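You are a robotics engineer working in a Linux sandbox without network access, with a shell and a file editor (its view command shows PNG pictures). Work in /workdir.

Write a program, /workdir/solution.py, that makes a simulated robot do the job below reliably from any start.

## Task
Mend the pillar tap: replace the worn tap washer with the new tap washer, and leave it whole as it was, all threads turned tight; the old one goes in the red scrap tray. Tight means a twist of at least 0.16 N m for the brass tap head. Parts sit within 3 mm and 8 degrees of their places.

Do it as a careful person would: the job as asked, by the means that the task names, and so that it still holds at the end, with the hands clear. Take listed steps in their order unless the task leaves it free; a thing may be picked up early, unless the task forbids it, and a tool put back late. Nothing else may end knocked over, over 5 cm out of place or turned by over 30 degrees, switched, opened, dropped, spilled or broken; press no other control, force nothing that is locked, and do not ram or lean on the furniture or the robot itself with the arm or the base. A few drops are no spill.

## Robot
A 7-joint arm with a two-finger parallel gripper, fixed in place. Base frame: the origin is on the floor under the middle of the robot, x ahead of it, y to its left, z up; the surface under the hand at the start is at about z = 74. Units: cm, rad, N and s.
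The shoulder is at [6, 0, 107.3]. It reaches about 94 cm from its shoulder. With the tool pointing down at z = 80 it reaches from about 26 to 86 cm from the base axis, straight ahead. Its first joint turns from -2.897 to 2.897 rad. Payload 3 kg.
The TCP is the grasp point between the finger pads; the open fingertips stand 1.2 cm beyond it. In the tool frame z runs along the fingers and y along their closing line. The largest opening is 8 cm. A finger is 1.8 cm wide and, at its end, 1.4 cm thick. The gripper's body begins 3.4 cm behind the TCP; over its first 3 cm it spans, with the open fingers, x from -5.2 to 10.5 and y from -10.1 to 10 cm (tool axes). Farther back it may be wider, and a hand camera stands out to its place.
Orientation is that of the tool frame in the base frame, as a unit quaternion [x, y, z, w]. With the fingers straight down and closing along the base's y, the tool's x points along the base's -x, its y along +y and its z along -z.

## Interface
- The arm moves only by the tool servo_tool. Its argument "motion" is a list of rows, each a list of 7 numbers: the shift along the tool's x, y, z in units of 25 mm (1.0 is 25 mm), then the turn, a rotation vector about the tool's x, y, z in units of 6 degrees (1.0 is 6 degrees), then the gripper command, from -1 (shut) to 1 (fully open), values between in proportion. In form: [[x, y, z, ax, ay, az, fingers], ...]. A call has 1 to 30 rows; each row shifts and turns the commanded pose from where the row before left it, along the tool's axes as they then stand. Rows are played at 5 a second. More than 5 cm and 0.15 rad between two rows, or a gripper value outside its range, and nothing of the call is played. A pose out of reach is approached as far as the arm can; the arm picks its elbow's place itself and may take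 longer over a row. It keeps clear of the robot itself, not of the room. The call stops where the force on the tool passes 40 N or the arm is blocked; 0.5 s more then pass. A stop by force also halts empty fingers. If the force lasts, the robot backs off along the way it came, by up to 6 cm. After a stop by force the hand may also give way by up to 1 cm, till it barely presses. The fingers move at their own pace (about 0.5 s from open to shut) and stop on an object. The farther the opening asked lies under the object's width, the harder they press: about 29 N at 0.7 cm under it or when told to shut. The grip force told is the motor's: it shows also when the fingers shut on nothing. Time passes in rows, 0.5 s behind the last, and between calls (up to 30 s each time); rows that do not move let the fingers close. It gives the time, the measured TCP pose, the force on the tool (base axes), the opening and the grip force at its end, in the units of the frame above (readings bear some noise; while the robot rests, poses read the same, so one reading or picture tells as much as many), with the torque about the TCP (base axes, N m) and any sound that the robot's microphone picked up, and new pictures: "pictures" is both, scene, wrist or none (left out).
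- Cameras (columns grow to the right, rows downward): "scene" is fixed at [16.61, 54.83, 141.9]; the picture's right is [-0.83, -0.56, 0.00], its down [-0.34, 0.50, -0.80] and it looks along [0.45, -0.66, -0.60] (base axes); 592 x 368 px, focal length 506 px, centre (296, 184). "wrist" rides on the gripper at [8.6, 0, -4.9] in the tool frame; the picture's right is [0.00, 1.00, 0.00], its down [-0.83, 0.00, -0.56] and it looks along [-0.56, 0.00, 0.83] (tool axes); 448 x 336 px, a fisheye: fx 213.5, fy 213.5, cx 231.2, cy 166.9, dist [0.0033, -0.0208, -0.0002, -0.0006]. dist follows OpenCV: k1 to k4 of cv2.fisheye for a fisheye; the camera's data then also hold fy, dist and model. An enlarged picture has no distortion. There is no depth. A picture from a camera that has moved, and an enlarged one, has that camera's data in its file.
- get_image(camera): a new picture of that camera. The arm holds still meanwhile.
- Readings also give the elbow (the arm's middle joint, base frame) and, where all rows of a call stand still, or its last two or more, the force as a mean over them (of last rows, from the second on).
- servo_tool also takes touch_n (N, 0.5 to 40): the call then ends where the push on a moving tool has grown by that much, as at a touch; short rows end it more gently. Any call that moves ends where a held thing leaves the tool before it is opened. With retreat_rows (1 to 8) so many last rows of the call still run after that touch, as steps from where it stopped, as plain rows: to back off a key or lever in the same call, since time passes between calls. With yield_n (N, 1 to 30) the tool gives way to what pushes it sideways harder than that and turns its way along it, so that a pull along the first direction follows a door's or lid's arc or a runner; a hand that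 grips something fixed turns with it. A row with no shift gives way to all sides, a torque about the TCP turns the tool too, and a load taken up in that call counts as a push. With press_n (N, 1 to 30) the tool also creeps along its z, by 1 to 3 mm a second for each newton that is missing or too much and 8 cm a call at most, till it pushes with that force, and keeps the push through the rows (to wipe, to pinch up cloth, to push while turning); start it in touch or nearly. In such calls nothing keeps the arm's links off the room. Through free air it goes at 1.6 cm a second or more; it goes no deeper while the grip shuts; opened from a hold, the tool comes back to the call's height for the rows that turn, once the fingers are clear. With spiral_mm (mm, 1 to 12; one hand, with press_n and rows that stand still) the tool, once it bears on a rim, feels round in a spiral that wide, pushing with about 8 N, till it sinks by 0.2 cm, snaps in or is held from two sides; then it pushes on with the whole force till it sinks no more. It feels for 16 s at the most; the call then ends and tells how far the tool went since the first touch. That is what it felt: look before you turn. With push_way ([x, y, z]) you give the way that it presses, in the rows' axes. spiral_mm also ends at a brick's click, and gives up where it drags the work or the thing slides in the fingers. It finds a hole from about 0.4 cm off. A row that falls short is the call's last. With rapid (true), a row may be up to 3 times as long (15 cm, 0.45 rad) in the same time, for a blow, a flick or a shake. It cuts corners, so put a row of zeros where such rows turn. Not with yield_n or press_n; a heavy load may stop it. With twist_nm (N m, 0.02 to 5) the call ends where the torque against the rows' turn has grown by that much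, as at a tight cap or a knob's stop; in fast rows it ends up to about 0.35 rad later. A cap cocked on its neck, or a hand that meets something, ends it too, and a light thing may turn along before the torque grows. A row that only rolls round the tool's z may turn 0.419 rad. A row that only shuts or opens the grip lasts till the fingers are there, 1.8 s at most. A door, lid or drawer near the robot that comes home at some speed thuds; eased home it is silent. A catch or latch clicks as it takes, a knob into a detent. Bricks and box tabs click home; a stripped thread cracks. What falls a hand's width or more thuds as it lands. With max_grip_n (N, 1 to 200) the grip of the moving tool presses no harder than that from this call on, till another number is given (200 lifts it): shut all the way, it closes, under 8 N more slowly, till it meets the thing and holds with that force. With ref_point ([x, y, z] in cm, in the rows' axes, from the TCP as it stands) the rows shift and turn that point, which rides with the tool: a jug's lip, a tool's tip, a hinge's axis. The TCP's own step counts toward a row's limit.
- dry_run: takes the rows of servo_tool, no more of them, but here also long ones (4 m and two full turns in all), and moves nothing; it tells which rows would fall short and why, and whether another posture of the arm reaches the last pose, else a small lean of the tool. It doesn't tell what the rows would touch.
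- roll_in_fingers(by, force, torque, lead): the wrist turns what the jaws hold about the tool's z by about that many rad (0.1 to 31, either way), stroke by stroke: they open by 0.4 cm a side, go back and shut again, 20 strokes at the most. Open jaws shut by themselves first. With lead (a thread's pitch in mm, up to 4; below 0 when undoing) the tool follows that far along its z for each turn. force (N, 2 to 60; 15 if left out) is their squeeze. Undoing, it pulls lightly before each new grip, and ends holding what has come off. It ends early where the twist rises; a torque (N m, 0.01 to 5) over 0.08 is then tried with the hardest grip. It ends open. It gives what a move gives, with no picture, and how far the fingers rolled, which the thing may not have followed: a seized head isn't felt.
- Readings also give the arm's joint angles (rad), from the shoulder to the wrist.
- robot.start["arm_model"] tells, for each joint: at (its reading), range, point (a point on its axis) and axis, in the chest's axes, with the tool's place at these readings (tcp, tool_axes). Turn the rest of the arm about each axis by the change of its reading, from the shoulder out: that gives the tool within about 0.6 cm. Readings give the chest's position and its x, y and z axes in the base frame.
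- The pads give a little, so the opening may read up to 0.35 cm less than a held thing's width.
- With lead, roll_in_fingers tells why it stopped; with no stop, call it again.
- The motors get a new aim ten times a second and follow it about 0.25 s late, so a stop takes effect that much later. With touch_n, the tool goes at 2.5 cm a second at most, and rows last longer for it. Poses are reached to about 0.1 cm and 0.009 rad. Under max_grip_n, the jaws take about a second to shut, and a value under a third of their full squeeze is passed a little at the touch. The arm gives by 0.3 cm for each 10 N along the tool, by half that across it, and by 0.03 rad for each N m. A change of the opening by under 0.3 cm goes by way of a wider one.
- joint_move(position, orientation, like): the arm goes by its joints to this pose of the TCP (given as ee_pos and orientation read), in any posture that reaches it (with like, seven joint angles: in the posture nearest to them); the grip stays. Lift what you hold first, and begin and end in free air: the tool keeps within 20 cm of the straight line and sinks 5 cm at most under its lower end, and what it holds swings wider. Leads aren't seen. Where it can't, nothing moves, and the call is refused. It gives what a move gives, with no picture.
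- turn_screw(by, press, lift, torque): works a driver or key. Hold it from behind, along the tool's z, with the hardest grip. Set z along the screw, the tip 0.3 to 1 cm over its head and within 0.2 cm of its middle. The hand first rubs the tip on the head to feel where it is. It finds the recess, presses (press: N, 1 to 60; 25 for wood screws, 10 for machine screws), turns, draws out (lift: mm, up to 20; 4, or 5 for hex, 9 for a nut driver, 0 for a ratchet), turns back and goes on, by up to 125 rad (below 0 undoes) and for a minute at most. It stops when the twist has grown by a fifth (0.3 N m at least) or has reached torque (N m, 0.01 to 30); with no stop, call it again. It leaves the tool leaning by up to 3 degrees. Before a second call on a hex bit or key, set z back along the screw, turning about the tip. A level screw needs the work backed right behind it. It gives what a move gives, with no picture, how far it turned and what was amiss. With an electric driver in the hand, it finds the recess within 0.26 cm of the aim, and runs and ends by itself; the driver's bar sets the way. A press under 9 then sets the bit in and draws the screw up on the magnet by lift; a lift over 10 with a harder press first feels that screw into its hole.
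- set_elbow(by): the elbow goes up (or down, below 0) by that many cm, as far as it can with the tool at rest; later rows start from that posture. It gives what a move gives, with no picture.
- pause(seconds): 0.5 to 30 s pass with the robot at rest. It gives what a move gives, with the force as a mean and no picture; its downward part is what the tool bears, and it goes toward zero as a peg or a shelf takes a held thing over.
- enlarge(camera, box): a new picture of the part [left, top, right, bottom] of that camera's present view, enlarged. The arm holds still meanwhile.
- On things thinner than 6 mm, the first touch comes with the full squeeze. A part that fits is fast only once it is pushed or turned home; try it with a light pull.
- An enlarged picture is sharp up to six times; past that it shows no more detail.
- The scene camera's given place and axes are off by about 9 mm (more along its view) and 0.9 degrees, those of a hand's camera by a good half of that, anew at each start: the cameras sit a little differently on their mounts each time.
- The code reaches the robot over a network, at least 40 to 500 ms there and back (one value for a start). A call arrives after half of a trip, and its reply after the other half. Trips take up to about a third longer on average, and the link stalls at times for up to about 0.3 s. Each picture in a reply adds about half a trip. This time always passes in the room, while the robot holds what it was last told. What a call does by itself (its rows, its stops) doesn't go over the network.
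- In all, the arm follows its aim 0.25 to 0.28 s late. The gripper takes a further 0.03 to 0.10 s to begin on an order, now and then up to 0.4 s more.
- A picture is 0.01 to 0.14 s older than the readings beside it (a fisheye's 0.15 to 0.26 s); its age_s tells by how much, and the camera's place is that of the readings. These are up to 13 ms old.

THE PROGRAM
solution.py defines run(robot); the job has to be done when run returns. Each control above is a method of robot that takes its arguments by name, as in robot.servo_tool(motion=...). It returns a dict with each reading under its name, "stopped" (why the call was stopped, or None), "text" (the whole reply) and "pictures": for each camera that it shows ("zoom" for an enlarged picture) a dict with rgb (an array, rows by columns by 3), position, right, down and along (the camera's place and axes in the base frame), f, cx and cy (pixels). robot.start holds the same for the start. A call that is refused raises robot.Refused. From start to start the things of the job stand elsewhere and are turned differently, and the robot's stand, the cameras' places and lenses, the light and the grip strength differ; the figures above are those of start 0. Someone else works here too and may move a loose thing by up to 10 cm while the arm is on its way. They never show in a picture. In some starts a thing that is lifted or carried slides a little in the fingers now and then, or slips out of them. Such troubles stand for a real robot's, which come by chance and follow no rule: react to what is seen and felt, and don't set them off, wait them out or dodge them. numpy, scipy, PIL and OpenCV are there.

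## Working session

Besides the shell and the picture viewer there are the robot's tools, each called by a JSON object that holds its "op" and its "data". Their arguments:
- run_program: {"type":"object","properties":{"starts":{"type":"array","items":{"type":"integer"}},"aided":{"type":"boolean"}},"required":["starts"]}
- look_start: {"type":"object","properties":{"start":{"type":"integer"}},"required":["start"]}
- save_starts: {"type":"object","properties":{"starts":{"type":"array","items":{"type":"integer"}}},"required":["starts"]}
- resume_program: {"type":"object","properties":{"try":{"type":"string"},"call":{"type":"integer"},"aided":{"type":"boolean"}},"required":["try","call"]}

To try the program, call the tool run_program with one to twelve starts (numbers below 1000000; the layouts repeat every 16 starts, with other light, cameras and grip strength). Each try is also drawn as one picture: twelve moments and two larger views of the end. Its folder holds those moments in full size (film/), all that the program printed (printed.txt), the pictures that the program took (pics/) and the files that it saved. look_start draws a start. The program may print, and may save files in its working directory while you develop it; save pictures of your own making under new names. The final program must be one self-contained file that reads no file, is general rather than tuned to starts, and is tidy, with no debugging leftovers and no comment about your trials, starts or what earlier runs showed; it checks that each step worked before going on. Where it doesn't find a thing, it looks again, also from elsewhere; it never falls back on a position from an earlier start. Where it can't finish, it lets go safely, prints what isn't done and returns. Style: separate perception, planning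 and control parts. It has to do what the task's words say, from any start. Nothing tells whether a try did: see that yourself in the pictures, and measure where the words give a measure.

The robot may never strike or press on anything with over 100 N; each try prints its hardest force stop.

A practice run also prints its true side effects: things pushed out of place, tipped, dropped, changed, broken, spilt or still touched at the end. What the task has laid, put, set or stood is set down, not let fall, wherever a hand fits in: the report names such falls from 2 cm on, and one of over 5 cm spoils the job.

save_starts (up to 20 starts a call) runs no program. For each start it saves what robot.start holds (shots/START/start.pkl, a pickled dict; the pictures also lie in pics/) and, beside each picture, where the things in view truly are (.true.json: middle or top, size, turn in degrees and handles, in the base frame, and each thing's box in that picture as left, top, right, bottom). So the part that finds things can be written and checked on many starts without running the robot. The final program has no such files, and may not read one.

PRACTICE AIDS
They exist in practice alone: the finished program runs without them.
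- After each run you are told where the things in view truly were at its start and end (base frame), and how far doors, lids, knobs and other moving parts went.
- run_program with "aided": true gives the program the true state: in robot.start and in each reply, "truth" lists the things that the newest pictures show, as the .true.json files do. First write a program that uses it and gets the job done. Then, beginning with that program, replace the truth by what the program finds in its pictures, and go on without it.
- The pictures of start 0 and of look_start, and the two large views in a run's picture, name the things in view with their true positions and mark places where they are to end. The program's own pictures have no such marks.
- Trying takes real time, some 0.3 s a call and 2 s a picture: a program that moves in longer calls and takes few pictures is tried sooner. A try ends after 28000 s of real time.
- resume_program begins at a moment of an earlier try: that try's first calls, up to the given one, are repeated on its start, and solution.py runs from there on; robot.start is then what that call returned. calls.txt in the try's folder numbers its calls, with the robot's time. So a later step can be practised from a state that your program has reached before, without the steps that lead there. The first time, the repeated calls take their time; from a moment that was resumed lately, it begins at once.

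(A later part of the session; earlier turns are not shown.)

View /workdir/tmp/o.png

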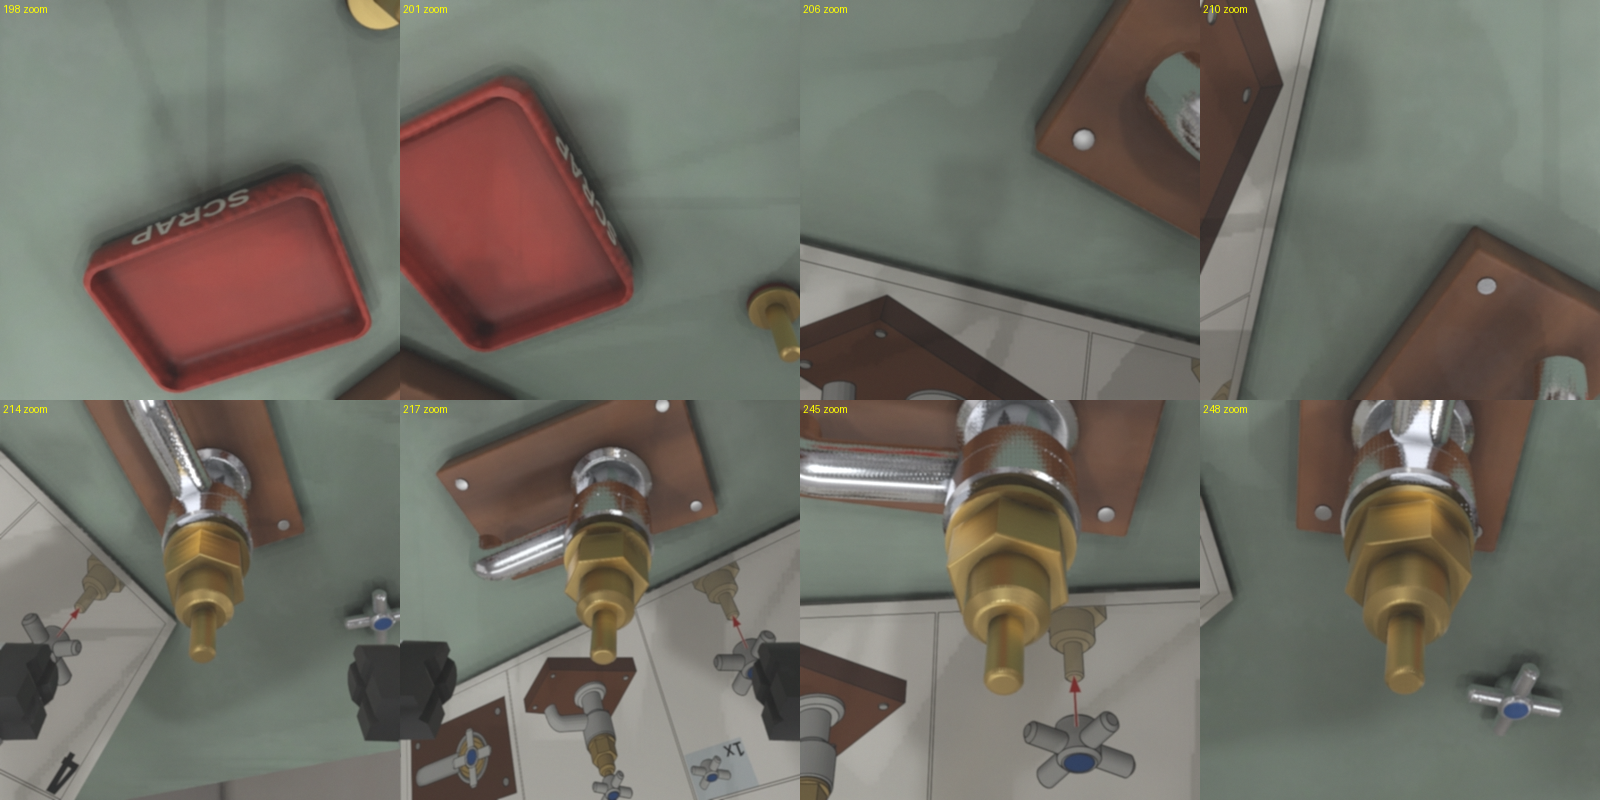

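```bash
cd /workdir && cat build.sh && wc -l dev/src/*.py && cat dev/src/1_geometry.py
```

```text
#!/bin/bash
# build.sh            final file;   build.sh dev [EXTRA.py|-] [RUN CALL]   with logging, an experiment and a saved state
cd /workdir; cat dev/src/[1-5]_*.py > solution.py
if [ "$1" = dev ]; then
  cat dev/tail.py >> solution.py
  [ -n "$2" ] && [ "$2" != - ] && cat $2 >> solution.py
  [ -n "$3" ] && python - "$3" "$4" >> solution.py <<'P'
import sys,pickle,base64
s=[p for p in pickle.load(open(f'runs/{sys.argv[1]}/points.pkl','rb')) if p['call']==int(sys.argv[2])][-1]
print('STATE =',repr(base64.b64encode(pickle.dumps(s)).decode()))
P
fi
python -c "import solution" ; rm -f log.txt; rm -rf __pycache__
  264 dev/src/1_geometry.py
  459 dev/src/2_perception.py
  351 dev/src/3_planning.py
  150 dev/src/4_control.py
  547 dev/src/5_job.py
 1771 total
"""Mends the pillar tap.

Handle off, head out, worn washer into the scrap tray, new washer in, head screwed
tight, handle on. The file has five parts: geometry, perception, planning, control
and the job. Units are cm, rad, N and N m; places are in the base frame.
"""
import functools
import itertools
from dataclasses import dataclass

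import cv2
import numpy as np
from scipy.optimize import least_squares
from scipy.spatial.transform import Rotation

# ======================================================================== geometry

DEG = np.pi / 180
UP = np.array([0.0, 0.0, 1.0])
FINGERS_DOWN = np.diag([-1.0, 1.0, -1.0])
WRIST_RANGE = (-105 * DEG, 195 * DEG)   # the tool's yaw, from the line of the arm


def rotation(vector):
    return Rotation.from_rotvec(vector).as_matrix()


def heading(angle):
    return np.array([np.cos(angle), np.sin(angle), 0.0])


def bearing(vector):
    return np.arctan2(vector[1], vector[0])


def wrapped(angle, period=2 * np.pi):
    return (angle + period / 2) % period - period / 2


def at_height(point, z):
    return np.array([point[0], point[1], z])


def gap(a, b):
    """Level distance between points."""
    return np.linalg.norm((np.asarray(a) - b)[..., :2], axis=-1)


def ring(radius, z=0.0, corners=24):
    angles = np.arange(corners) * 2 * np.pi / corners
    return np.c_[radius * np.cos(angles), radius * np.sin(angles), np.full(corners, z)]


def lathe(*profile, corners=24):
    """The corners of a convex solid turned round z, from (radius, height) pairs."""
    return np.vstack([ring(radius, z, corners) for radius, z in profile])


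def lattice(*ranges):
    return np.stack(np.meshgrid(*ranges, indexing="ij"), -1).reshape(-1, len(ranges))


def best_first(options):
    """The options of some (score, option) pairs."""
    return [option for _, option in sorted(options, key=lambda pair: -pair[0])]


class Pose:
    """A frame: its position, and its axes as columns."""

    def __init__(self, position, axes=np.eye(3)):
        self.position = np.array(position, float)
        self.axes = np.array(axes, float)

    def __matmul__(self, other):
        return Pose(self.place(other.position), self.axes @ other.axes)

    def place(self, points):
        return np.asarray(points) @ self.axes.T + self.position

    def local(self, points):
        return (np.asarray(points) - self.position) @ self.axes

    def inverse(self):
        return Pose(-self.position @ self.axes, self.axes.T)

    def shifted(self, by):
        return Pose(self.position + by, self.axes)

    def lifted_to(self, z):
        return Pose(at_height(self.position, z), self.axes)

    def turned(self, vector, about=None):
        about = self.position if about is None else about
        turn = rotation(vector)
        return Pose(about + turn @ (self.position - about), turn @ self.axes)

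    @property
    def z(self):
        return self.position[2]

    @property
    def yaw(self):
        return bearing(self.axes[:, 0])

    @property
    def tilt(self):
        return np.arccos(np.clip(self.axes[2, 2], -1, 1))


def standing(position, yaw=0.0):
    return Pose(position, rotation(yaw * UP))


def tool_pose(position, yaw, pitch=0.0, roll=0.0):
    """Fingers down, the camera looking along yaw; a positive pitch raises the camera."""
    return Pose(position, Rotation.from_euler("ZYX", [yaw, pitch, roll]).as_matrix() @ FINGERS_DOWN)


def tool_angles(pose):
    """Yaw, pitch and roll of a tool pose, the yaw counted the way the wrist turns."""
    yaw, pitch, roll = Rotation.from_matrix(pose.axes @ FINGERS_DOWN).as_euler("ZYX")
    middle = bearing(pose.position) + np.mean(WRIST_RANGE)
    return np.array([middle + wrapped(yaw - middle), pitch, roll])


def between(start, goal, pace, turn):
    """Tool poses from start (left out) to goal, at most pace and turn apart."""
    first, last = tool_angles(start), tool_angles(goal)
    shift = goal.position - start.position
    count = int(max(1, np.ceil(np.linalg.norm(shift) / pace), np.ceil(np.linalg.norm(last - first) / turn)))
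    return [tool_pose(start.position + share * shift, *(first + share * (last - first)))
            for share in np.arange(1, count + 1) / count]


def alike(one, other):
    """Whether two poses are nearly the same."""
    probes = 3 * np.eye(3)
    return np.abs(one.place(probes) - other.place(probes)).max() < 0.25


def solid(box):
    """The corners of a box that is given by its low and its high corner."""
    return lattice(*np.transpose(box))


@dataclass(frozen=True, eq=False)
class Rod:
    """A round piece of a part that the pads can pinch from any side."""
    points: np.ndarray   # places for the pads on its axis
    width: float


@dataclass(frozen=True, eq=False)
class Part:
    """A part of the tap. Its frame is at its foot, with z up its axis and y across its proper grip."""
    name: str
    pieces: tuple        # convex pieces, by their corners
    looks: dict          # colour: the pieces that show in it
    height: float
    seat: float          # height of its foot over the table, in the whole tap
    grip_height: float
    grip_width: float
    squeeze: float
    rods: tuple
    symmetry: float      # the turn after which it is the same again
    fallen: tuple        # the tilts at which it can lie, the usual one first
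    steady: float        # let go at less than this tilt, it comes to stand upright
    balance: float       # height of its centre of mass
    sole: tuple = ()     # pieces of another colour, which hide the rest from below
    upended: dict = None  # its looks when upside down, if they differ

    @property
    def colour(self):
        return next(iter(self.looks))

    @property
    def points(self):
        return np.vstack(self.pieces)

    @property
    def skin(self):
        """Its corners, and points between them."""
        return np.vstack([piece + share * (np.roll(piece, len(piece) // 2, axis=0) - piece)
                          for piece in self.pieces for share in (0, 0.15, 0.3, 0.5)])

    @property
    def middle(self):
        return 0.5 * self.height * UP

    @property
    def size(self):
        return np.linalg.norm(self.points - self.middle, axis=1).max()

    def showing(self, colour, pose):
        return (self.upended if self.upended and pose.tilt > np.pi / 2 else self.looks)[colour]

    def heights(self, pose):
        return pose.place(self.points)[:, 2]


def washer(name, colour):
    rubber = lathe((1.11, 0), (1.11, 0.3))
    metal = (lathe((1.155, 0.3), (1.155, 0.6)), lathe((0.41, 0.6), (0.41, 3.28), (0.29, 3.4)))
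    return Part(name, (rubber, *metal), {colour: metal}, height=3.4, seat=7.2,
                grip_height=3.3, grip_width=0.8, squeeze=20, rods=(Rod(np.outer([2.0, 2.4, 2.8, 3.3], UP), 0.8),),
                symmetry=15 * DEG, fallen=(105 * DEG,), steady=32 * DEG, balance=1.0, sole=(rubber,))


def tap_head():
    pieces = (lathe((1.2, 0), (1.2, 0.7)), lathe((1.89, 0.7), (1.89, 1.1)),
              lathe((1.74, 1.1), (1.74, 2.72), corners=6), lathe((1.09, 2.72), (1.09, 4.03), (0.81, 4.35)),
              lathe((0.42, 4.35), (0.42, 6.08), (0.3, 6.2)))
    gland = Rod(np.outer([3.75, 4.05, 4.35, 4.65], UP), 2.15)
    return Part("tap head", pieces, {"brass": pieces}, height=6.2, seat=8.0,
                grip_height=3.15, grip_width=2.98, squeeze=60, rods=(gland,),
                symmetry=60 * DEG, fallen=(103 * DEG, 45 * DEG), steady=20 * DEG, balance=2.2)


def cross_handle():
    def cross(hub, radius, level, reach):
        arm = lathe((radius - 0.11, -reach), (radius, 0.12 - reach), (radius, reach - 0.12), (radius - 0.11, reach),
                    corners=12)[:, [2, 0, 1]]
        return (lathe(*hub), *(standing(level * UP, yaw * DEG).place(arm) for yaw in (45, 135)))

    # Whichever half of the chrome faces down mirrors the table, so less of it shows than there is.
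    crown, cap = [(0.97, 1.69), (0.76, 1.9)], (lathe((CAP_RADIUS, 1.85), (CAP_RADIUS, 1.92)),)
    looks = {"chrome": cross([(0.97, 0.9), *crown], 0.35, 1.33, 2.72), "blue": cap}
    upended = {"chrome": cross([(0.85, 0), (0.97, 0.15), (0.97, 0.6)], 0.35, 0.87, 2.72), "blue": cap}
    arms = tuple(Rod(np.outer([2.1, 2.45, 2.8], heading(yaw * DEG)) + ARM_LEVEL * UP, 0.9)
                 for yaw in (45, 135, 225, 315))
    return Part("handle", cross([(0.97, 0), *crown], 0.45, ARM_LEVEL, 2.8), looks, height=1.9, seat=13.2,
                grip_height=1.6, grip_width=2.98, squeeze=22, rods=arms,
                symmetry=90 * DEG, fallen=(180 * DEG,), steady=80 * DEG, balance=1.0, upended=upended)


CAP_RADIUS, ARM_LEVEL = 0.68, 1.1
WORN = washer("worn washer", "verdigris")
NEW = washer("new washer", "brass")
HEAD = tap_head()
HANDLE = cross_handle()

TABLE_GUESS = 74.0                       # only until the tap has been measured
CAP_TOP = HANDLE.seat + HANDLE.height    # heights over the table
RIM_TOP = 8.9
BOARD_TOP = 1.8
TRAY_FLOOR = 0.4
BOARD_ALONG, BOARD_ACROSS = (-5.5, 9.5), 4.5   # the tap's board, from its axis, along the spout
TAP_BODY = (lathe((2.4, BOARD_TOP), (2.4, 2.3), (1.5, 3.0)), lathe((1.5, 3.0), (2.1, 4.5), (2.1, RIM_TOP)),
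            lattice([2.0, 5.0, 9.3], [-0.9, 0.9], [6.0, 9.7]))
TRAY_SIZE = np.array([10.0, 8.0, 1.8])
THREAD_PITCH = 0.18

# The hand's body, rear block, camera and wrist, as boxes in the tool's frame.
HAND = np.array([[[-3.2, -10.2, -11.0], [3.2, 10.2, -3.4]], [[-5.2, -3.0, -11.0], [-3.2, 3.0, -4.4]],
                 [[3.2, -2.3, -11.0], [8.6, 2.3, -4.3]], [[8.6, -2.3, -11.0], [10.7, 2.3, -5.8]],
                 [[-5.5, -5.5, -16.0], [5.5, 5.5, -11.0]], [[-8.0, -8.0, -28.0], [8.0, 8.0, -16.0]]])


def finger_boxes(widest, narrowest=None):
    """The fingers at one opening, or the room that they sweep between two."""
    inner, outer = (widest if narrowest is None else narrowest) / 2, widest / 2
    boxes = np.array([[[-0.9, inner, -1.2], [0.9, outer + 1.4, 1.2]], [[-1.1, inner, -3.4], [1.1, outer + 2.6, -1.2]]])
    return np.vstack([boxes, np.sort(boxes * [1, -1, 1], axis=1)])
```

```bash
cd /workdir && cat dev/src/2_*.py
```

```text
# ====================================================================== perception

# Colours are told by log(red / green) and log(blue / green), taken from those of the
# table, which removes the brightness and the camera's colour cast.
COLOURS = {
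    "table": lambda r, b: np.hypot(r, b) < 0.045,
    "brass": lambda r, b: (b < -0.2) & (r > 0.05) & (r < -1.1 * b),
    "verdigris": lambda r, b: (r < -0.1) & (b < 0.04) | (r < 0.1) & (abs(b + 0.12) < 0.06),
    "wood": lambda r, b: (r > 0.2) & (r < 0.46) & (b > -0.17) & (b < 0.05),
    "red": lambda r, b: (r > 0.48) & (b > -0.2),
    "blue": lambda r, b: (b - r > 0.33) & (b > 0.2),
    "chrome": lambda r, b: (r + b > 0.09) & (r < 0.2) & (b > 0),
}


def hues(rgb):
    logs = np.log(cv2.GaussianBlur(np.asarray(rgb, np.float32), (0, 0), 0.8) + 3)
    return logs[..., [0, 2]] - logs[..., [1]]


def table_hue(rgb):
    """The greenest of the hues that cover much of a picture."""
    hue = hues(rgb)[np.asarray(rgb)[..., 1] > 35]
    counts, edges, _ = np.histogram2d(*hue.T, bins=50, range=[[-0.6, 0.4]] * 2)
    counts = cv2.boxFilter(counts, -1, (3, 3), normalize=False)
    peaks = (counts == cv2.dilate(counts, np.ones((5, 5)))) & (counts >= min(counts.max(), 0.04 * len(hue)))
    peak = min((edges[index] + 0.01 for index in np.argwhere(peaks)), key=sum)
    return np.median(hue[np.linalg.norm(hue - peak, axis=1) < 0.04], axis=0)


class Camera:
    """A lens at a pose; the frame's axes are the picture's right, its down and the view."""

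    def __init__(self, picture, pose):
        self.pose = pose
        self.focal = picture["f"]
        self.centre = np.array([picture["cx"], picture["cy"]])
        self.fisheye = picture.get("dist")

    def bent(self, angle):
        return angle * (1 + sum(k * angle ** (2 * i + 2) for i, k in enumerate(self.fisheye)))

    def project(self, points):
        local = self.pose.local(points)
        if self.fisheye is None:
            return self.centre + self.focal * local[..., :2] / np.maximum(local[..., 2:], 1e-3)
        off = np.maximum(np.linalg.norm(local[..., :2], axis=-1, keepdims=True), 1e-9)
        angle = np.minimum(np.arctan2(off, local[..., 2:]), 1.5)
        return self.centre + self.focal * self.bent(angle) * local[..., :2] / off

    def rays(self, pixels):
        flat = (np.asarray(pixels, float) - self.centre) / self.focal
        off = np.maximum(np.linalg.norm(flat, axis=-1, keepdims=True), 1e-9)
        if self.fisheye is None:
            angle = np.arctan(off)
        else:
            angles = np.linspace(0, 1.5, 300)
            angle = np.interp(off, self.bent(angles), angles)
        return np.concatenate([flat / off * np.sin(angle), np.cos(angle)], -1) @ self.pose.axes.T

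    def on_level(self, pixels, z):
        rays = self.rays(pixels)
        return self.pose.position + rays * (z - self.pose.z) / np.minimum(rays[..., 2:], -0.02)

    def scale(self, point):
        """Pixels for each cm at a point."""
        return self.focal / np.linalg.norm(point - self.pose.position, axis=-1)


def told_pose(picture):
    return Pose(picture["position"], np.array([picture["right"], picture["down"], picture["along"]]).T)


class View(Camera):
    """A picture with its camera."""

    def __init__(self, picture, table, mount):
        self.told = told_pose(picture)
        super().__init__(picture, self.told @ mount)
        self.hue = hues(picture["rgb"]) - table
        self.lit = np.asarray(picture["rgb"]).max(axis=2) > 22
        self.shade = np.log(cv2.GaussianBlur(np.asarray(picture["rgb"], np.float32).mean(2), (0, 0), 1.0) + 20)
        self.glare = np.asarray(picture["rgb"])[..., :2].min(axis=2) > 205
        self.hand = np.zeros_like(self.lit)

    def mark_hand(self, tool, opening):
        palm = [lattice([-3.2, 3.2], [side, side + 2], [-3.4, -6.0]) for side in range(-10, 10, 2)]
        self.hand = self.draw([*palm, *map(solid, finger_boxes(opening))], tool)

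    def heeded(self, blind):
        """The pixels that show neither the hand nor these pieces."""
        return ~grown(self.hand | self.draw(blind, Pose([0, 0, 0])), 2)

    def remount(self, mount):
        self.pose = self.told @ mount

    def mask(self, colour):
        red, blue = np.moveaxis(self.hue, -1, 0)
        mask = COLOURS[colour](red, blue) & self.lit
        return mask | self.glare & (blue < -0.07) if colour == "brass" else mask     # glare bleaches brass

    def marked(self, mask, points, outside=False):
        """For each point, whether a mask of this picture is set there."""
        column, row = np.round(self.project(points)).astype(int).T
        height, width = mask.shape
        inside = (column >= 0) & (column < width) & (row >= 0) & (row < height)
        return np.where(inside, mask[row.clip(0, height - 1), column.clip(0, width - 1)], outside)

    def shows(self, colour, points):
        return self.marked(self.mask(colour), points)

    def blobs(self, colour, least=4):
        """Middle and area in pixels of each patch of a colour."""
        _, _, stats, middles = cv2.connectedComponentsWithStats(self.mask(colour).astype(np.uint8))
        return [(middle, area) for middle, area in zip(middles[1:], stats[1:, 4]) if area >= least]

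    def hulls(self, pieces, pose):
        pixels = (self.project(pose.place(piece)) for piece in pieces)
        return [points[cv2.convexHull(points.astype(np.float32), returnPoints=False)[:, 0]] for points in pixels]

    def outside(self, pieces, pose, pixels):
        """How many pixels each of these lies outside the pieces' outline."""
        distances = [np.full(len(pixels), np.inf)]
        for hull in self.hulls(pieces, pose):
            sides = np.roll(hull, -1, axis=0) - hull
            normals = sides[:, ::-1] * [1, -1] / np.maximum(np.hypot(*sides.T), 1e-9)[:, None]
            distances.append((pixels @ normals.T - (hull * normals).sum(1)).max(1))
        return np.min(distances, axis=0)

    def draw(self, pieces, pose):
        canvas = np.zeros(self.lit.shape, np.uint8)
        for hull in self.hulls(pieces, pose):
            cv2.fillConvexPoly(canvas, np.round(16 * hull.clip(-1e4, 1e4)).astype(np.int32), 1, shift=4)
        return canvas > 0


def grown(mask, pixels):
    return cv2.distanceTransform((~mask).astype(np.uint8), cv2.DIST_L2, 3) <= pixels


def crossing(views, pixels):
    """The point nearest to one ray of each view, and the farthest that a ray passes it."""
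    rays = [view.rays(pixel) for view, pixel in zip(views, pixels)]
    across = [np.eye(3) - np.outer(ray, ray) for ray in rays]
    point = np.linalg.lstsq(sum(across), sum(a @ v.pose.position for a, v in zip(across, views)), rcond=None)[0]
    return point, max(np.linalg.norm(a @ (point - v.pose.position)) for a, v in zip(across, views))


# ---- the tap

def guess_tap(views):
    """Places for the blue cap, the likeliest first: brass over a board that lies on the table."""
    guesses = []
    for view in views:
        for pixel, area in view.blobs("brass"):
            head = view.on_level(pixel, TABLE_GUESS + HEAD.seat + 2)
            foot = at_height(head, TABLE_GUESS)
            score = (min(1.0, area / view.scale(head) ** 2 / 5)
                     * view.shows("wood", foot + ring(3.3, BOARD_TOP)).mean()
                     * view.shows("table", foot + ring(7.5)).mean())
            if score > 0.01 and 20 < gap(foot, 0) < 100:
                guesses.append((score, foot + CAP_TOP * UP))
    return best_first(guesses)


def find_cap(views):
    """The blue cap, where two views agree on it and show the brass head under it."""
    found = []
    for pair in itertools.combinations(views, 2):
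        for blobs in itertools.product(*(view.blobs("blue", 8) for view in pair)):
            cap, miss = crossing(pair, [pixel for pixel, _ in blobs])
            head = cap + ring(1.2, HEAD.seat + 1.5 - CAP_TOP)
            if miss < 1.5 and all(0.4 < area / view.scale(cap) ** 2 < 2.4 and view.shows("brass", head).mean() > 0.25
                                  for view, (_, area) in zip(pair, blobs)):
                found.append(cap)
    if not found:
        return None
    return max(found, key=lambda cap: sum(np.linalg.norm(cap - other) < 2 for other in found))


def cap_pixel(view, cap):
    """Where a close view shows the middle of the cap, or None if it doesn't show all of it."""
    contours, _ = cv2.findContours(view.mask("blue").astype(np.uint8), cv2.RETR_EXTERNAL, cv2.CHAIN_APPROX_NONE)
    for contour in sorted(contours, key=len, reverse=True):
        if len(contour) < 40:
            break
        rim = view.on_level(contour[:, 0], cap[2])[:, :2]
        middle = np.linalg.lstsq(np.c_[2 * rim, np.ones(len(rim))], (rim ** 2).sum(1), rcond=None)[0][:2]
        radii = np.linalg.norm(rim - middle, axis=1)
        if abs(radii.mean() - CAP_RADIUS) < 0.22 and radii.std() < 0.035:
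            return view.project(at_height(middle, cap[2]))
    return None


def calibrate(sightings, cap):
    """The hand camera's mount, the cap's place and the misfit in cm, from (view, cap pixel) pairs."""
    def mount(x):
        return Pose(x[:3], rotation(x[3:6]))

    def misses(x):
        seen = [(view.told @ mount(x)).local(x[6:]) for view, _ in sightings]
        return np.concatenate([point[:2] - point[2] * (pixel - view.centre) / view.focal
                               for point, (view, pixel) in zip(seen, sightings)])

    best = least_squares(lambda x: np.r_[misses(x) / 0.02, x[:3] / 0.6, x[3:6] / 0.01, (x[6:] - cap) / 1.5],
                         np.r_[np.zeros(6), cap], x_scale=[1, 1, 1, 0.05, 0.05, 0.05, 1, 1, 1]).x
    return mount(best), best[6:], np.abs(misses(best)).max()


def find_spout(views, foot):
    """The way that the spout points, which is the way that the board reaches from the tap."""
    board = lattice(np.arange(BOARD_ALONG[0] + 0.3, BOARD_ALONG[1], 0.6),
                    np.arange(0.3 - BOARD_ACROSS, BOARD_ACROSS, 0.6), [BOARD_TOP])
    angles = np.arange(0, 360, 2) * DEG
    points = np.vstack([standing(foot, angle).place(board) for angle in angles])
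    votes = sum(view.shows("wood", points).astype(int) - view.shows("table", points) for view in views)
    return angles[votes.reshape(len(angles), -1).sum(1).argmax()]


def find_tray(view, table):
    """The scrap tray's pose on the table, or None if the view doesn't show all of it."""
    contours, _ = cv2.findContours(view.mask("red").astype(np.uint8), cv2.RETR_EXTERNAL, cv2.CHAIN_APPROX_NONE)
    for contour in sorted(contours, key=len, reverse=True)[:4]:
        rim = view.on_level(contour[:, 0], table + 0.8 * TRAY_SIZE[2])[:, :2]
        middle, sides, angle = cv2.minAreaRect(rim.astype(np.float32))
        if np.abs(sorted(sides, reverse=True) - TRAY_SIZE[:2]).max() < 1.3:
            return standing(at_height(middle, table), (angle + 90 * (sides[0] < sides[1])) * DEG)
    return None


def bare_table(views, points):
    """For each point on the table, whether any view shows it bare."""
    return np.any([view.shows("table", points) for view in views], axis=0)


# ---- the parts

FAIR_MATCH, GOOD_MATCH = 0.68, 0.8
FREE = np.array([0.6, 0.6, 0.6, 0.2, 0.2, 0.3])
COARSE, FINE = (0.4, 0.1, 0.03), (0.08, 0.03)    # the misses, in cm, past which an edge point counts less


class Outlines:
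    """What some views show of a part near a place, to which its pose is fitted."""

    def __init__(self, part, views, near, reach, colours=None, blind=()):
        self.part, self.count = part, len(views)
        self.masks, self.edges = [], []
        for view in views:
            heeded = view.heeded(blind)
            sight = np.zeros(view.lit.shape, np.uint8)
            cv2.circle(sight, view.project(near).round().astype(int).tolist(), int(reach * view.scale(near)), 1, -1)
            inner = (sight > 0) & ~grown(~heeded, 2)
            inner[:2] = inner[-2:] = inner[:, :2] = inner[:, -2:] = False
            for colour in colours or part.looks:
                mask = cv2.morphologyEx(view.mask(colour).astype(np.uint8), cv2.MORPH_CLOSE, np.ones((5, 5)))
                mask = cv2.morphologyEx(mask, cv2.MORPH_OPEN, np.ones((3, 3)))
                contours, _ = cv2.findContours(mask, cv2.RETR_LIST, cv2.CHAIN_APPROX_NONE)
                edge = np.vstack([np.zeros((0, 2), int)] + [c[:, 0] for c in contours if len(c) > 30])
                edge = edge[inner[edge[:, 1], edge[:, 0]]]
                self.masks.append((view, colour, (mask > 0) & heeded, heeded))
                if len(edge):
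                    self.edges.append((view, colour, edge[::1 + len(edge) // 200].astype(float)))

    def soles(self, view, pose):
        """The pieces that hide the part's colour from this view."""
        return self.part.sole if pose.local(view.pose.position)[2] < 0 else ()

    def draw(self, view, colour, pose):
        return view.draw(self.part.showing(colour, pose), pose) & ~view.draw(self.soles(view, pose), pose)

    def misses(self, pose):
        """How far each edge point lies outside the part's outline, in cm."""
        misses = [np.zeros(0)]
        for view, colour, edge in self.edges:
            outside = view.outside(self.part.showing(colour, pose), pose, edge)
            hidden = -view.outside(self.soles(view, pose), pose, edge)
            misses.append(np.maximum(outside, hidden) / view.scale(pose.position))
        return np.concatenate(misses)

    def fit(self, seed, leeway, frame=np.eye(3), softness=COARSE):
        """The best pose near seed; leeway is the doubt about its shift and turn along the frame's axes."""
        middle = seed.place(self.part.middle)

        def pose(x):
            return seed.turned(frame @ (x * leeway)[3:], middle).shifted(frame @ (x * leeway)[:3])

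        x = np.zeros(6)
        for soft in softness:
            def costs(x):
                misses = self.misses(pose(x))
                return np.r_[np.sign(misses) * np.sqrt(np.log1p((misses / soft) ** 2)), x]
            x = least_squares(costs, x, max_nfev=15, xtol=1e-3, ftol=1e-3).x
        return pose(x)

    def scan(self, seed):
        """Slides the part level from a seed to where it covers its colours best; the score and that pose."""
        steps = np.arange(-55, 56) * 0.125
        shifts = lattice(steps, steps, [0]).reshape(len(steps), len(steps), 3)
        scores = np.where(gap(shifts, 0) < 3.0, 0.0, -np.inf)
        for view, colour, mask, heeded in self.masks:
            if colour != "blue":
                pixels = view.project(seed.place(self.part.middle) + shifts).astype(np.float32)
                seen, drawn = (cv2.remap(image.astype(np.float32), pixels, None, cv2.INTER_NEAREST)
                               for image in ((mask - 0.5) * heeded, self.draw(view, colour, seed)))
                pattern = 2 * drawn - grown(drawn > 0, 3)
                pattern /= max(1, np.abs(pattern).sum())
                scores += cv2.filter2D(seen, -1, pattern, borderType=cv2.BORDER_CONSTANT)
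        return scores.max(), seed.shifted(shifts.reshape(-1, 3)[scores.argmax()])

    def match(self, pose):
        """How well the part at this pose overlaps its colours, from 0 to 1. A view counts as much as it shows."""
        overlaps, areas = np.reshape([self.overlap(pose, *seen) for seen in self.masks], (self.count, -1, 2)).T
        return overlaps.min(axis=0) @ areas[0] / max(areas[0].sum(), 0.3)

    def overlap(self, pose, view, colour, mask, heeded):
        """The overlap in one view and colour, and the area in square cm on which it rests."""
        scale = view.scale(pose.position)
        drawn = self.draw(view, colour, pose) & heeded
        common, either = (drawn & mask).sum(), max(1, drawn.sum())
        eye = pose.local(view.pose.position)
        cap_shows = "blue" in self.part.looks and eye[2] > 0.3 * np.linalg.norm(eye)
        if colour == "blue" and not cap_shows:
            return 1 - common / either, either / scale ** 2
        if colour != "blue" and cap_shows:      # the cap vouches for it, whatever grey lies behind
            return np.sqrt(common / either), either / scale ** 2
        either += (mask & ~drawn & grown(drawn, 0.5 * scale)).sum()
        sole = view.draw(self.soles(view, pose), pose) & heeded
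        if sole.any():                          # it counts half, as any colour but the table's will do
            common, either = common + (sole & ~view.mask("table")).sum() / 2, either + sole.sum() / 2
        return common / either, either / scale ** 2


def likely_places(part, view, table, allowed, blind):
    """Allowed places just over the table where the part's colour gathers, the likeliest first."""
    mask = view.mask(part.colour) & view.heeded(blind)
    mask = cv2.morphologyEx(mask.astype(np.uint8), cv2.MORPH_OPEN, np.ones((2, 2)))
    pixels = np.argwhere(mask)[:, ::-1]
    places = view.on_level(pixels, table + 1.1)[allowed(view.on_level(pixels, table))]
    found = []
    while len(places) and len(found) < 8:
        some = places[::1 + len(places) // 300]
        areas = (gap(some[:, None], places) < part.size) @ view.scale(places) ** -2.0
        if areas.max() < 1.5:
            break
        found.append(places[gap(places, some[areas.argmax()]) < part.size + 1].mean(0))
        places = places[gap(places, found[-1]) > part.size + 1]
    return found


def small_things(view, table, allowed, blind):
    """Allowed places just over the table at which something no larger than a part stands out from it."""
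    mask = ~view.mask("table") & view.lit & view.heeded(blind)
    mask[mask] = allowed(view.on_level(np.argwhere(mask)[:, ::-1], table))
    mask = cv2.morphologyEx(mask.astype(np.uint8), cv2.MORPH_OPEN, np.ones((3, 3)))
    _, _, stats, middles = cv2.connectedComponentsWithStats(mask)
    places = view.on_level(middles[1:], table + 1.0)
    scales = view.scale(places)
    return list(places[(stats[1:, 4] > 1.8 * scales ** 2) & (stats[1:, 2:4].max(1) < 8.5 * scales)])


def resting_poses(part, place):
    """The part over a place, upright and fallen, in all its turns."""
    for tilt in (0, *part.fallen):
        for yaw in np.arange(0, (part.symmetry if abs(np.sin(tilt)) < 0.1 else 2 * np.pi) - 0.01, 15 * DEG):
            axes = rotation(yaw * UP) @ rotation([0, tilt, 0])
            pose = Pose(place - axes @ part.middle, axes)
            yield pose.shifted((place[2] - part.heights(pose).min()) * UP)


def best_fit(outlines, seed):
    """The match and the pose of the better of a fine and a coarse fit."""
    stem_up = outlines.part.sole and seed.tilt < 15 * DEG       # a stem's tip tells little of a tilt
    leeway = FREE * [1, 1, 1, 0.03, 0.03, 1] if stem_up else FREE
    poses = [outlines.fit(seed, leeway, softness=softness) for softness in (FINE, COARSE)]
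    return max(((outlines.match(pose), pose) for pose in poses), key=lambda pair: pair[0])


def track_pose(part, views, expected, blind):
    """The part's pose near the one that is expected, or None."""
    match, pose = best_fit(Outlines(part, views, expected.place(part.middle), part.size + 0.7, blind=blind), expected)
    return pose if match > GOOD_MATCH else None


def search_pose(part, views, places, blind):
    """The pose of a part that rests near one of these places in any way, or None."""
    outlines = Outlines(part, views, places[0] + UP, part.size + 4, blind=blind)
    seeds = best_first([outlines.scan(seed) for place in places for seed in resting_poses(part, place)])
    upright = [seed for seed in seeds[4:] if seed.tilt < DEG]     # in the tap, these are half hidden and score low
    fits = [best_fit(Outlines(part, views, seed.place(part.middle), part.size + 0.7, blind=blind), seed)
            for seed in seeds[:4] + upright[:2]]
    rests = np.array([0, *part.fallen])
    fits = [(match, pose) for match, pose in fits
            if match > (FAIR_MATCH if abs(pose.tilt - rests).min() < 40 * DEG else GOOD_MATCH)]
    return best_first(fits)[0] if fits else None


def washer_in_bore(part, views, seat, blind):
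    """The pose of a washer in the tap's bore, flat on its seat or caught askew on one edge; or None."""
    outlines = Outlines(part, views, seat + part.middle + UP, part.size + 1.5, blind=blind)
    seeds = [standing(seat)]
    for tilt, yaw in lattice(np.arange(15, 56, 10), np.arange(0, 360, 15)) * DEG:
        axes = rotation(yaw * UP) @ rotation([0, tilt, 0])
        pose = Pose(seat - 0.3 * axes[:, 2] - 0.35 * tilt * heading(yaw), axes)
        seeds.append(pose.shifted((seat[2] - 0.1 - part.heights(pose).min()) * UP))
    pose = outlines.fit(max(seeds, key=outlines.match), np.full(6, 0.05), softness=FINE)
    return pose if outlines.match(pose) > GOOD_MATCH else None


def handle_under(views, cap):
    """The pose of the upright handle under a cap, turned so that its arms lie along the chrome's streaks."""
    foot = cap - HANDLE.height * UP
    along, across = np.linspace(1.3, 2.5, 13), np.linspace(-0.7, 0.7, 29)
    patch = lattice(along, across, [ARM_LEVEL])
    yaws = np.arange(0, 90) * DEG
    points = np.array([[standing(foot, yaw + arm * DEG).place(patch) for arm in (45, 135, 225, 315)] for yaw in yaws])
    streaks = np.zeros(len(yaws))
    for view in views:
        pixels = view.project(points).reshape(-1, len(patch), 2).astype(np.float32)
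        shades = cv2.remap(view.shade, pixels, None, cv2.INTER_LINEAR, borderMode=cv2.BORDER_REPLICATE)
        steps = np.diff(shades.reshape(len(yaws), 4, len(along), len(across))).clip(-0.1, 0.1)
        streaks += np.abs(steps.mean(2)).sum((1, 2))
    return standing(foot, yaws[streaks.argmax()])


def upright_handle(views, place):
    """The pose of the handle where close views agree on its cap, level over a place; or None."""
    pixels = [cap_pixel(view, place + HANDLE.height * UP) for view in views]
    if any(pixel is None for pixel in pixels):
        return None
    cap, miss = crossing(views, pixels)
    return handle_under(views, cap) if miss < 0.1 and abs(cap[2] - HANDLE.height - place[2]) < 2.2 else None


def measure_pose(part, views, places, expected, blind, in_tap):
    """The pose of a part near these places, by the quickest means that tells it; or None."""
    return (part is HANDLE and upright_handle(views, places[0])
            or expected and track_pose(part, views, expected, blind)
            or in_tap and part.sole and washer_in_bore(part, views, places[0], blind)
            or search_pose(part, views, places, blind))


def estimate_grip(part, view, tool, grip):
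    """The pose of a held part in the tool's frame. It can only slide and swing between the pads."""
    expected = tool @ grip
    colour = list(part.looks)[-1]
    outlines = Outlines(part, [view], expected.place(part.middle), part.size + 2, [colour])
    sliding, swinging = np.array([[0.002, 0.002, 0.5, 1e-4, 1e-4, 1e-4], [0.05, 0.01, 0.5, 1e-3, 0.2, 1e-3]])
    seeds = [expected.shifted(-drop * UP) for drop in np.arange(-1.2, 2.6, 0.6)]
    slid = max((outlines.fit(seed, sliding, softness=FINE) for seed in seeds), key=outlines.match)
    if outlines.match(slid) < 0.85 and colour != "blue":      # the cap is too small to show a swing
        seeds = [slid.turned(swing * tool.axes[:, 1], tool.position) for swing in np.arange(-90, 91, 15) * DEG]
        swung = max((outlines.fit(seed, swinging, tool.axes) for seed in seeds), key=outlines.match)
        swing = Rotation.from_matrix(swung.axes @ slid.axes.T).magnitude()
        if swing > 5 * DEG and outlines.match(swung) > max(GOOD_MATCH, outlines.match(slid) + 0.08):
            return tool.inverse() @ swung
    return tool.inverse() @ slid if outlines.match(slid) > max(FAIR_MATCH, outlines.match(expected) + 0.05) else grip
```

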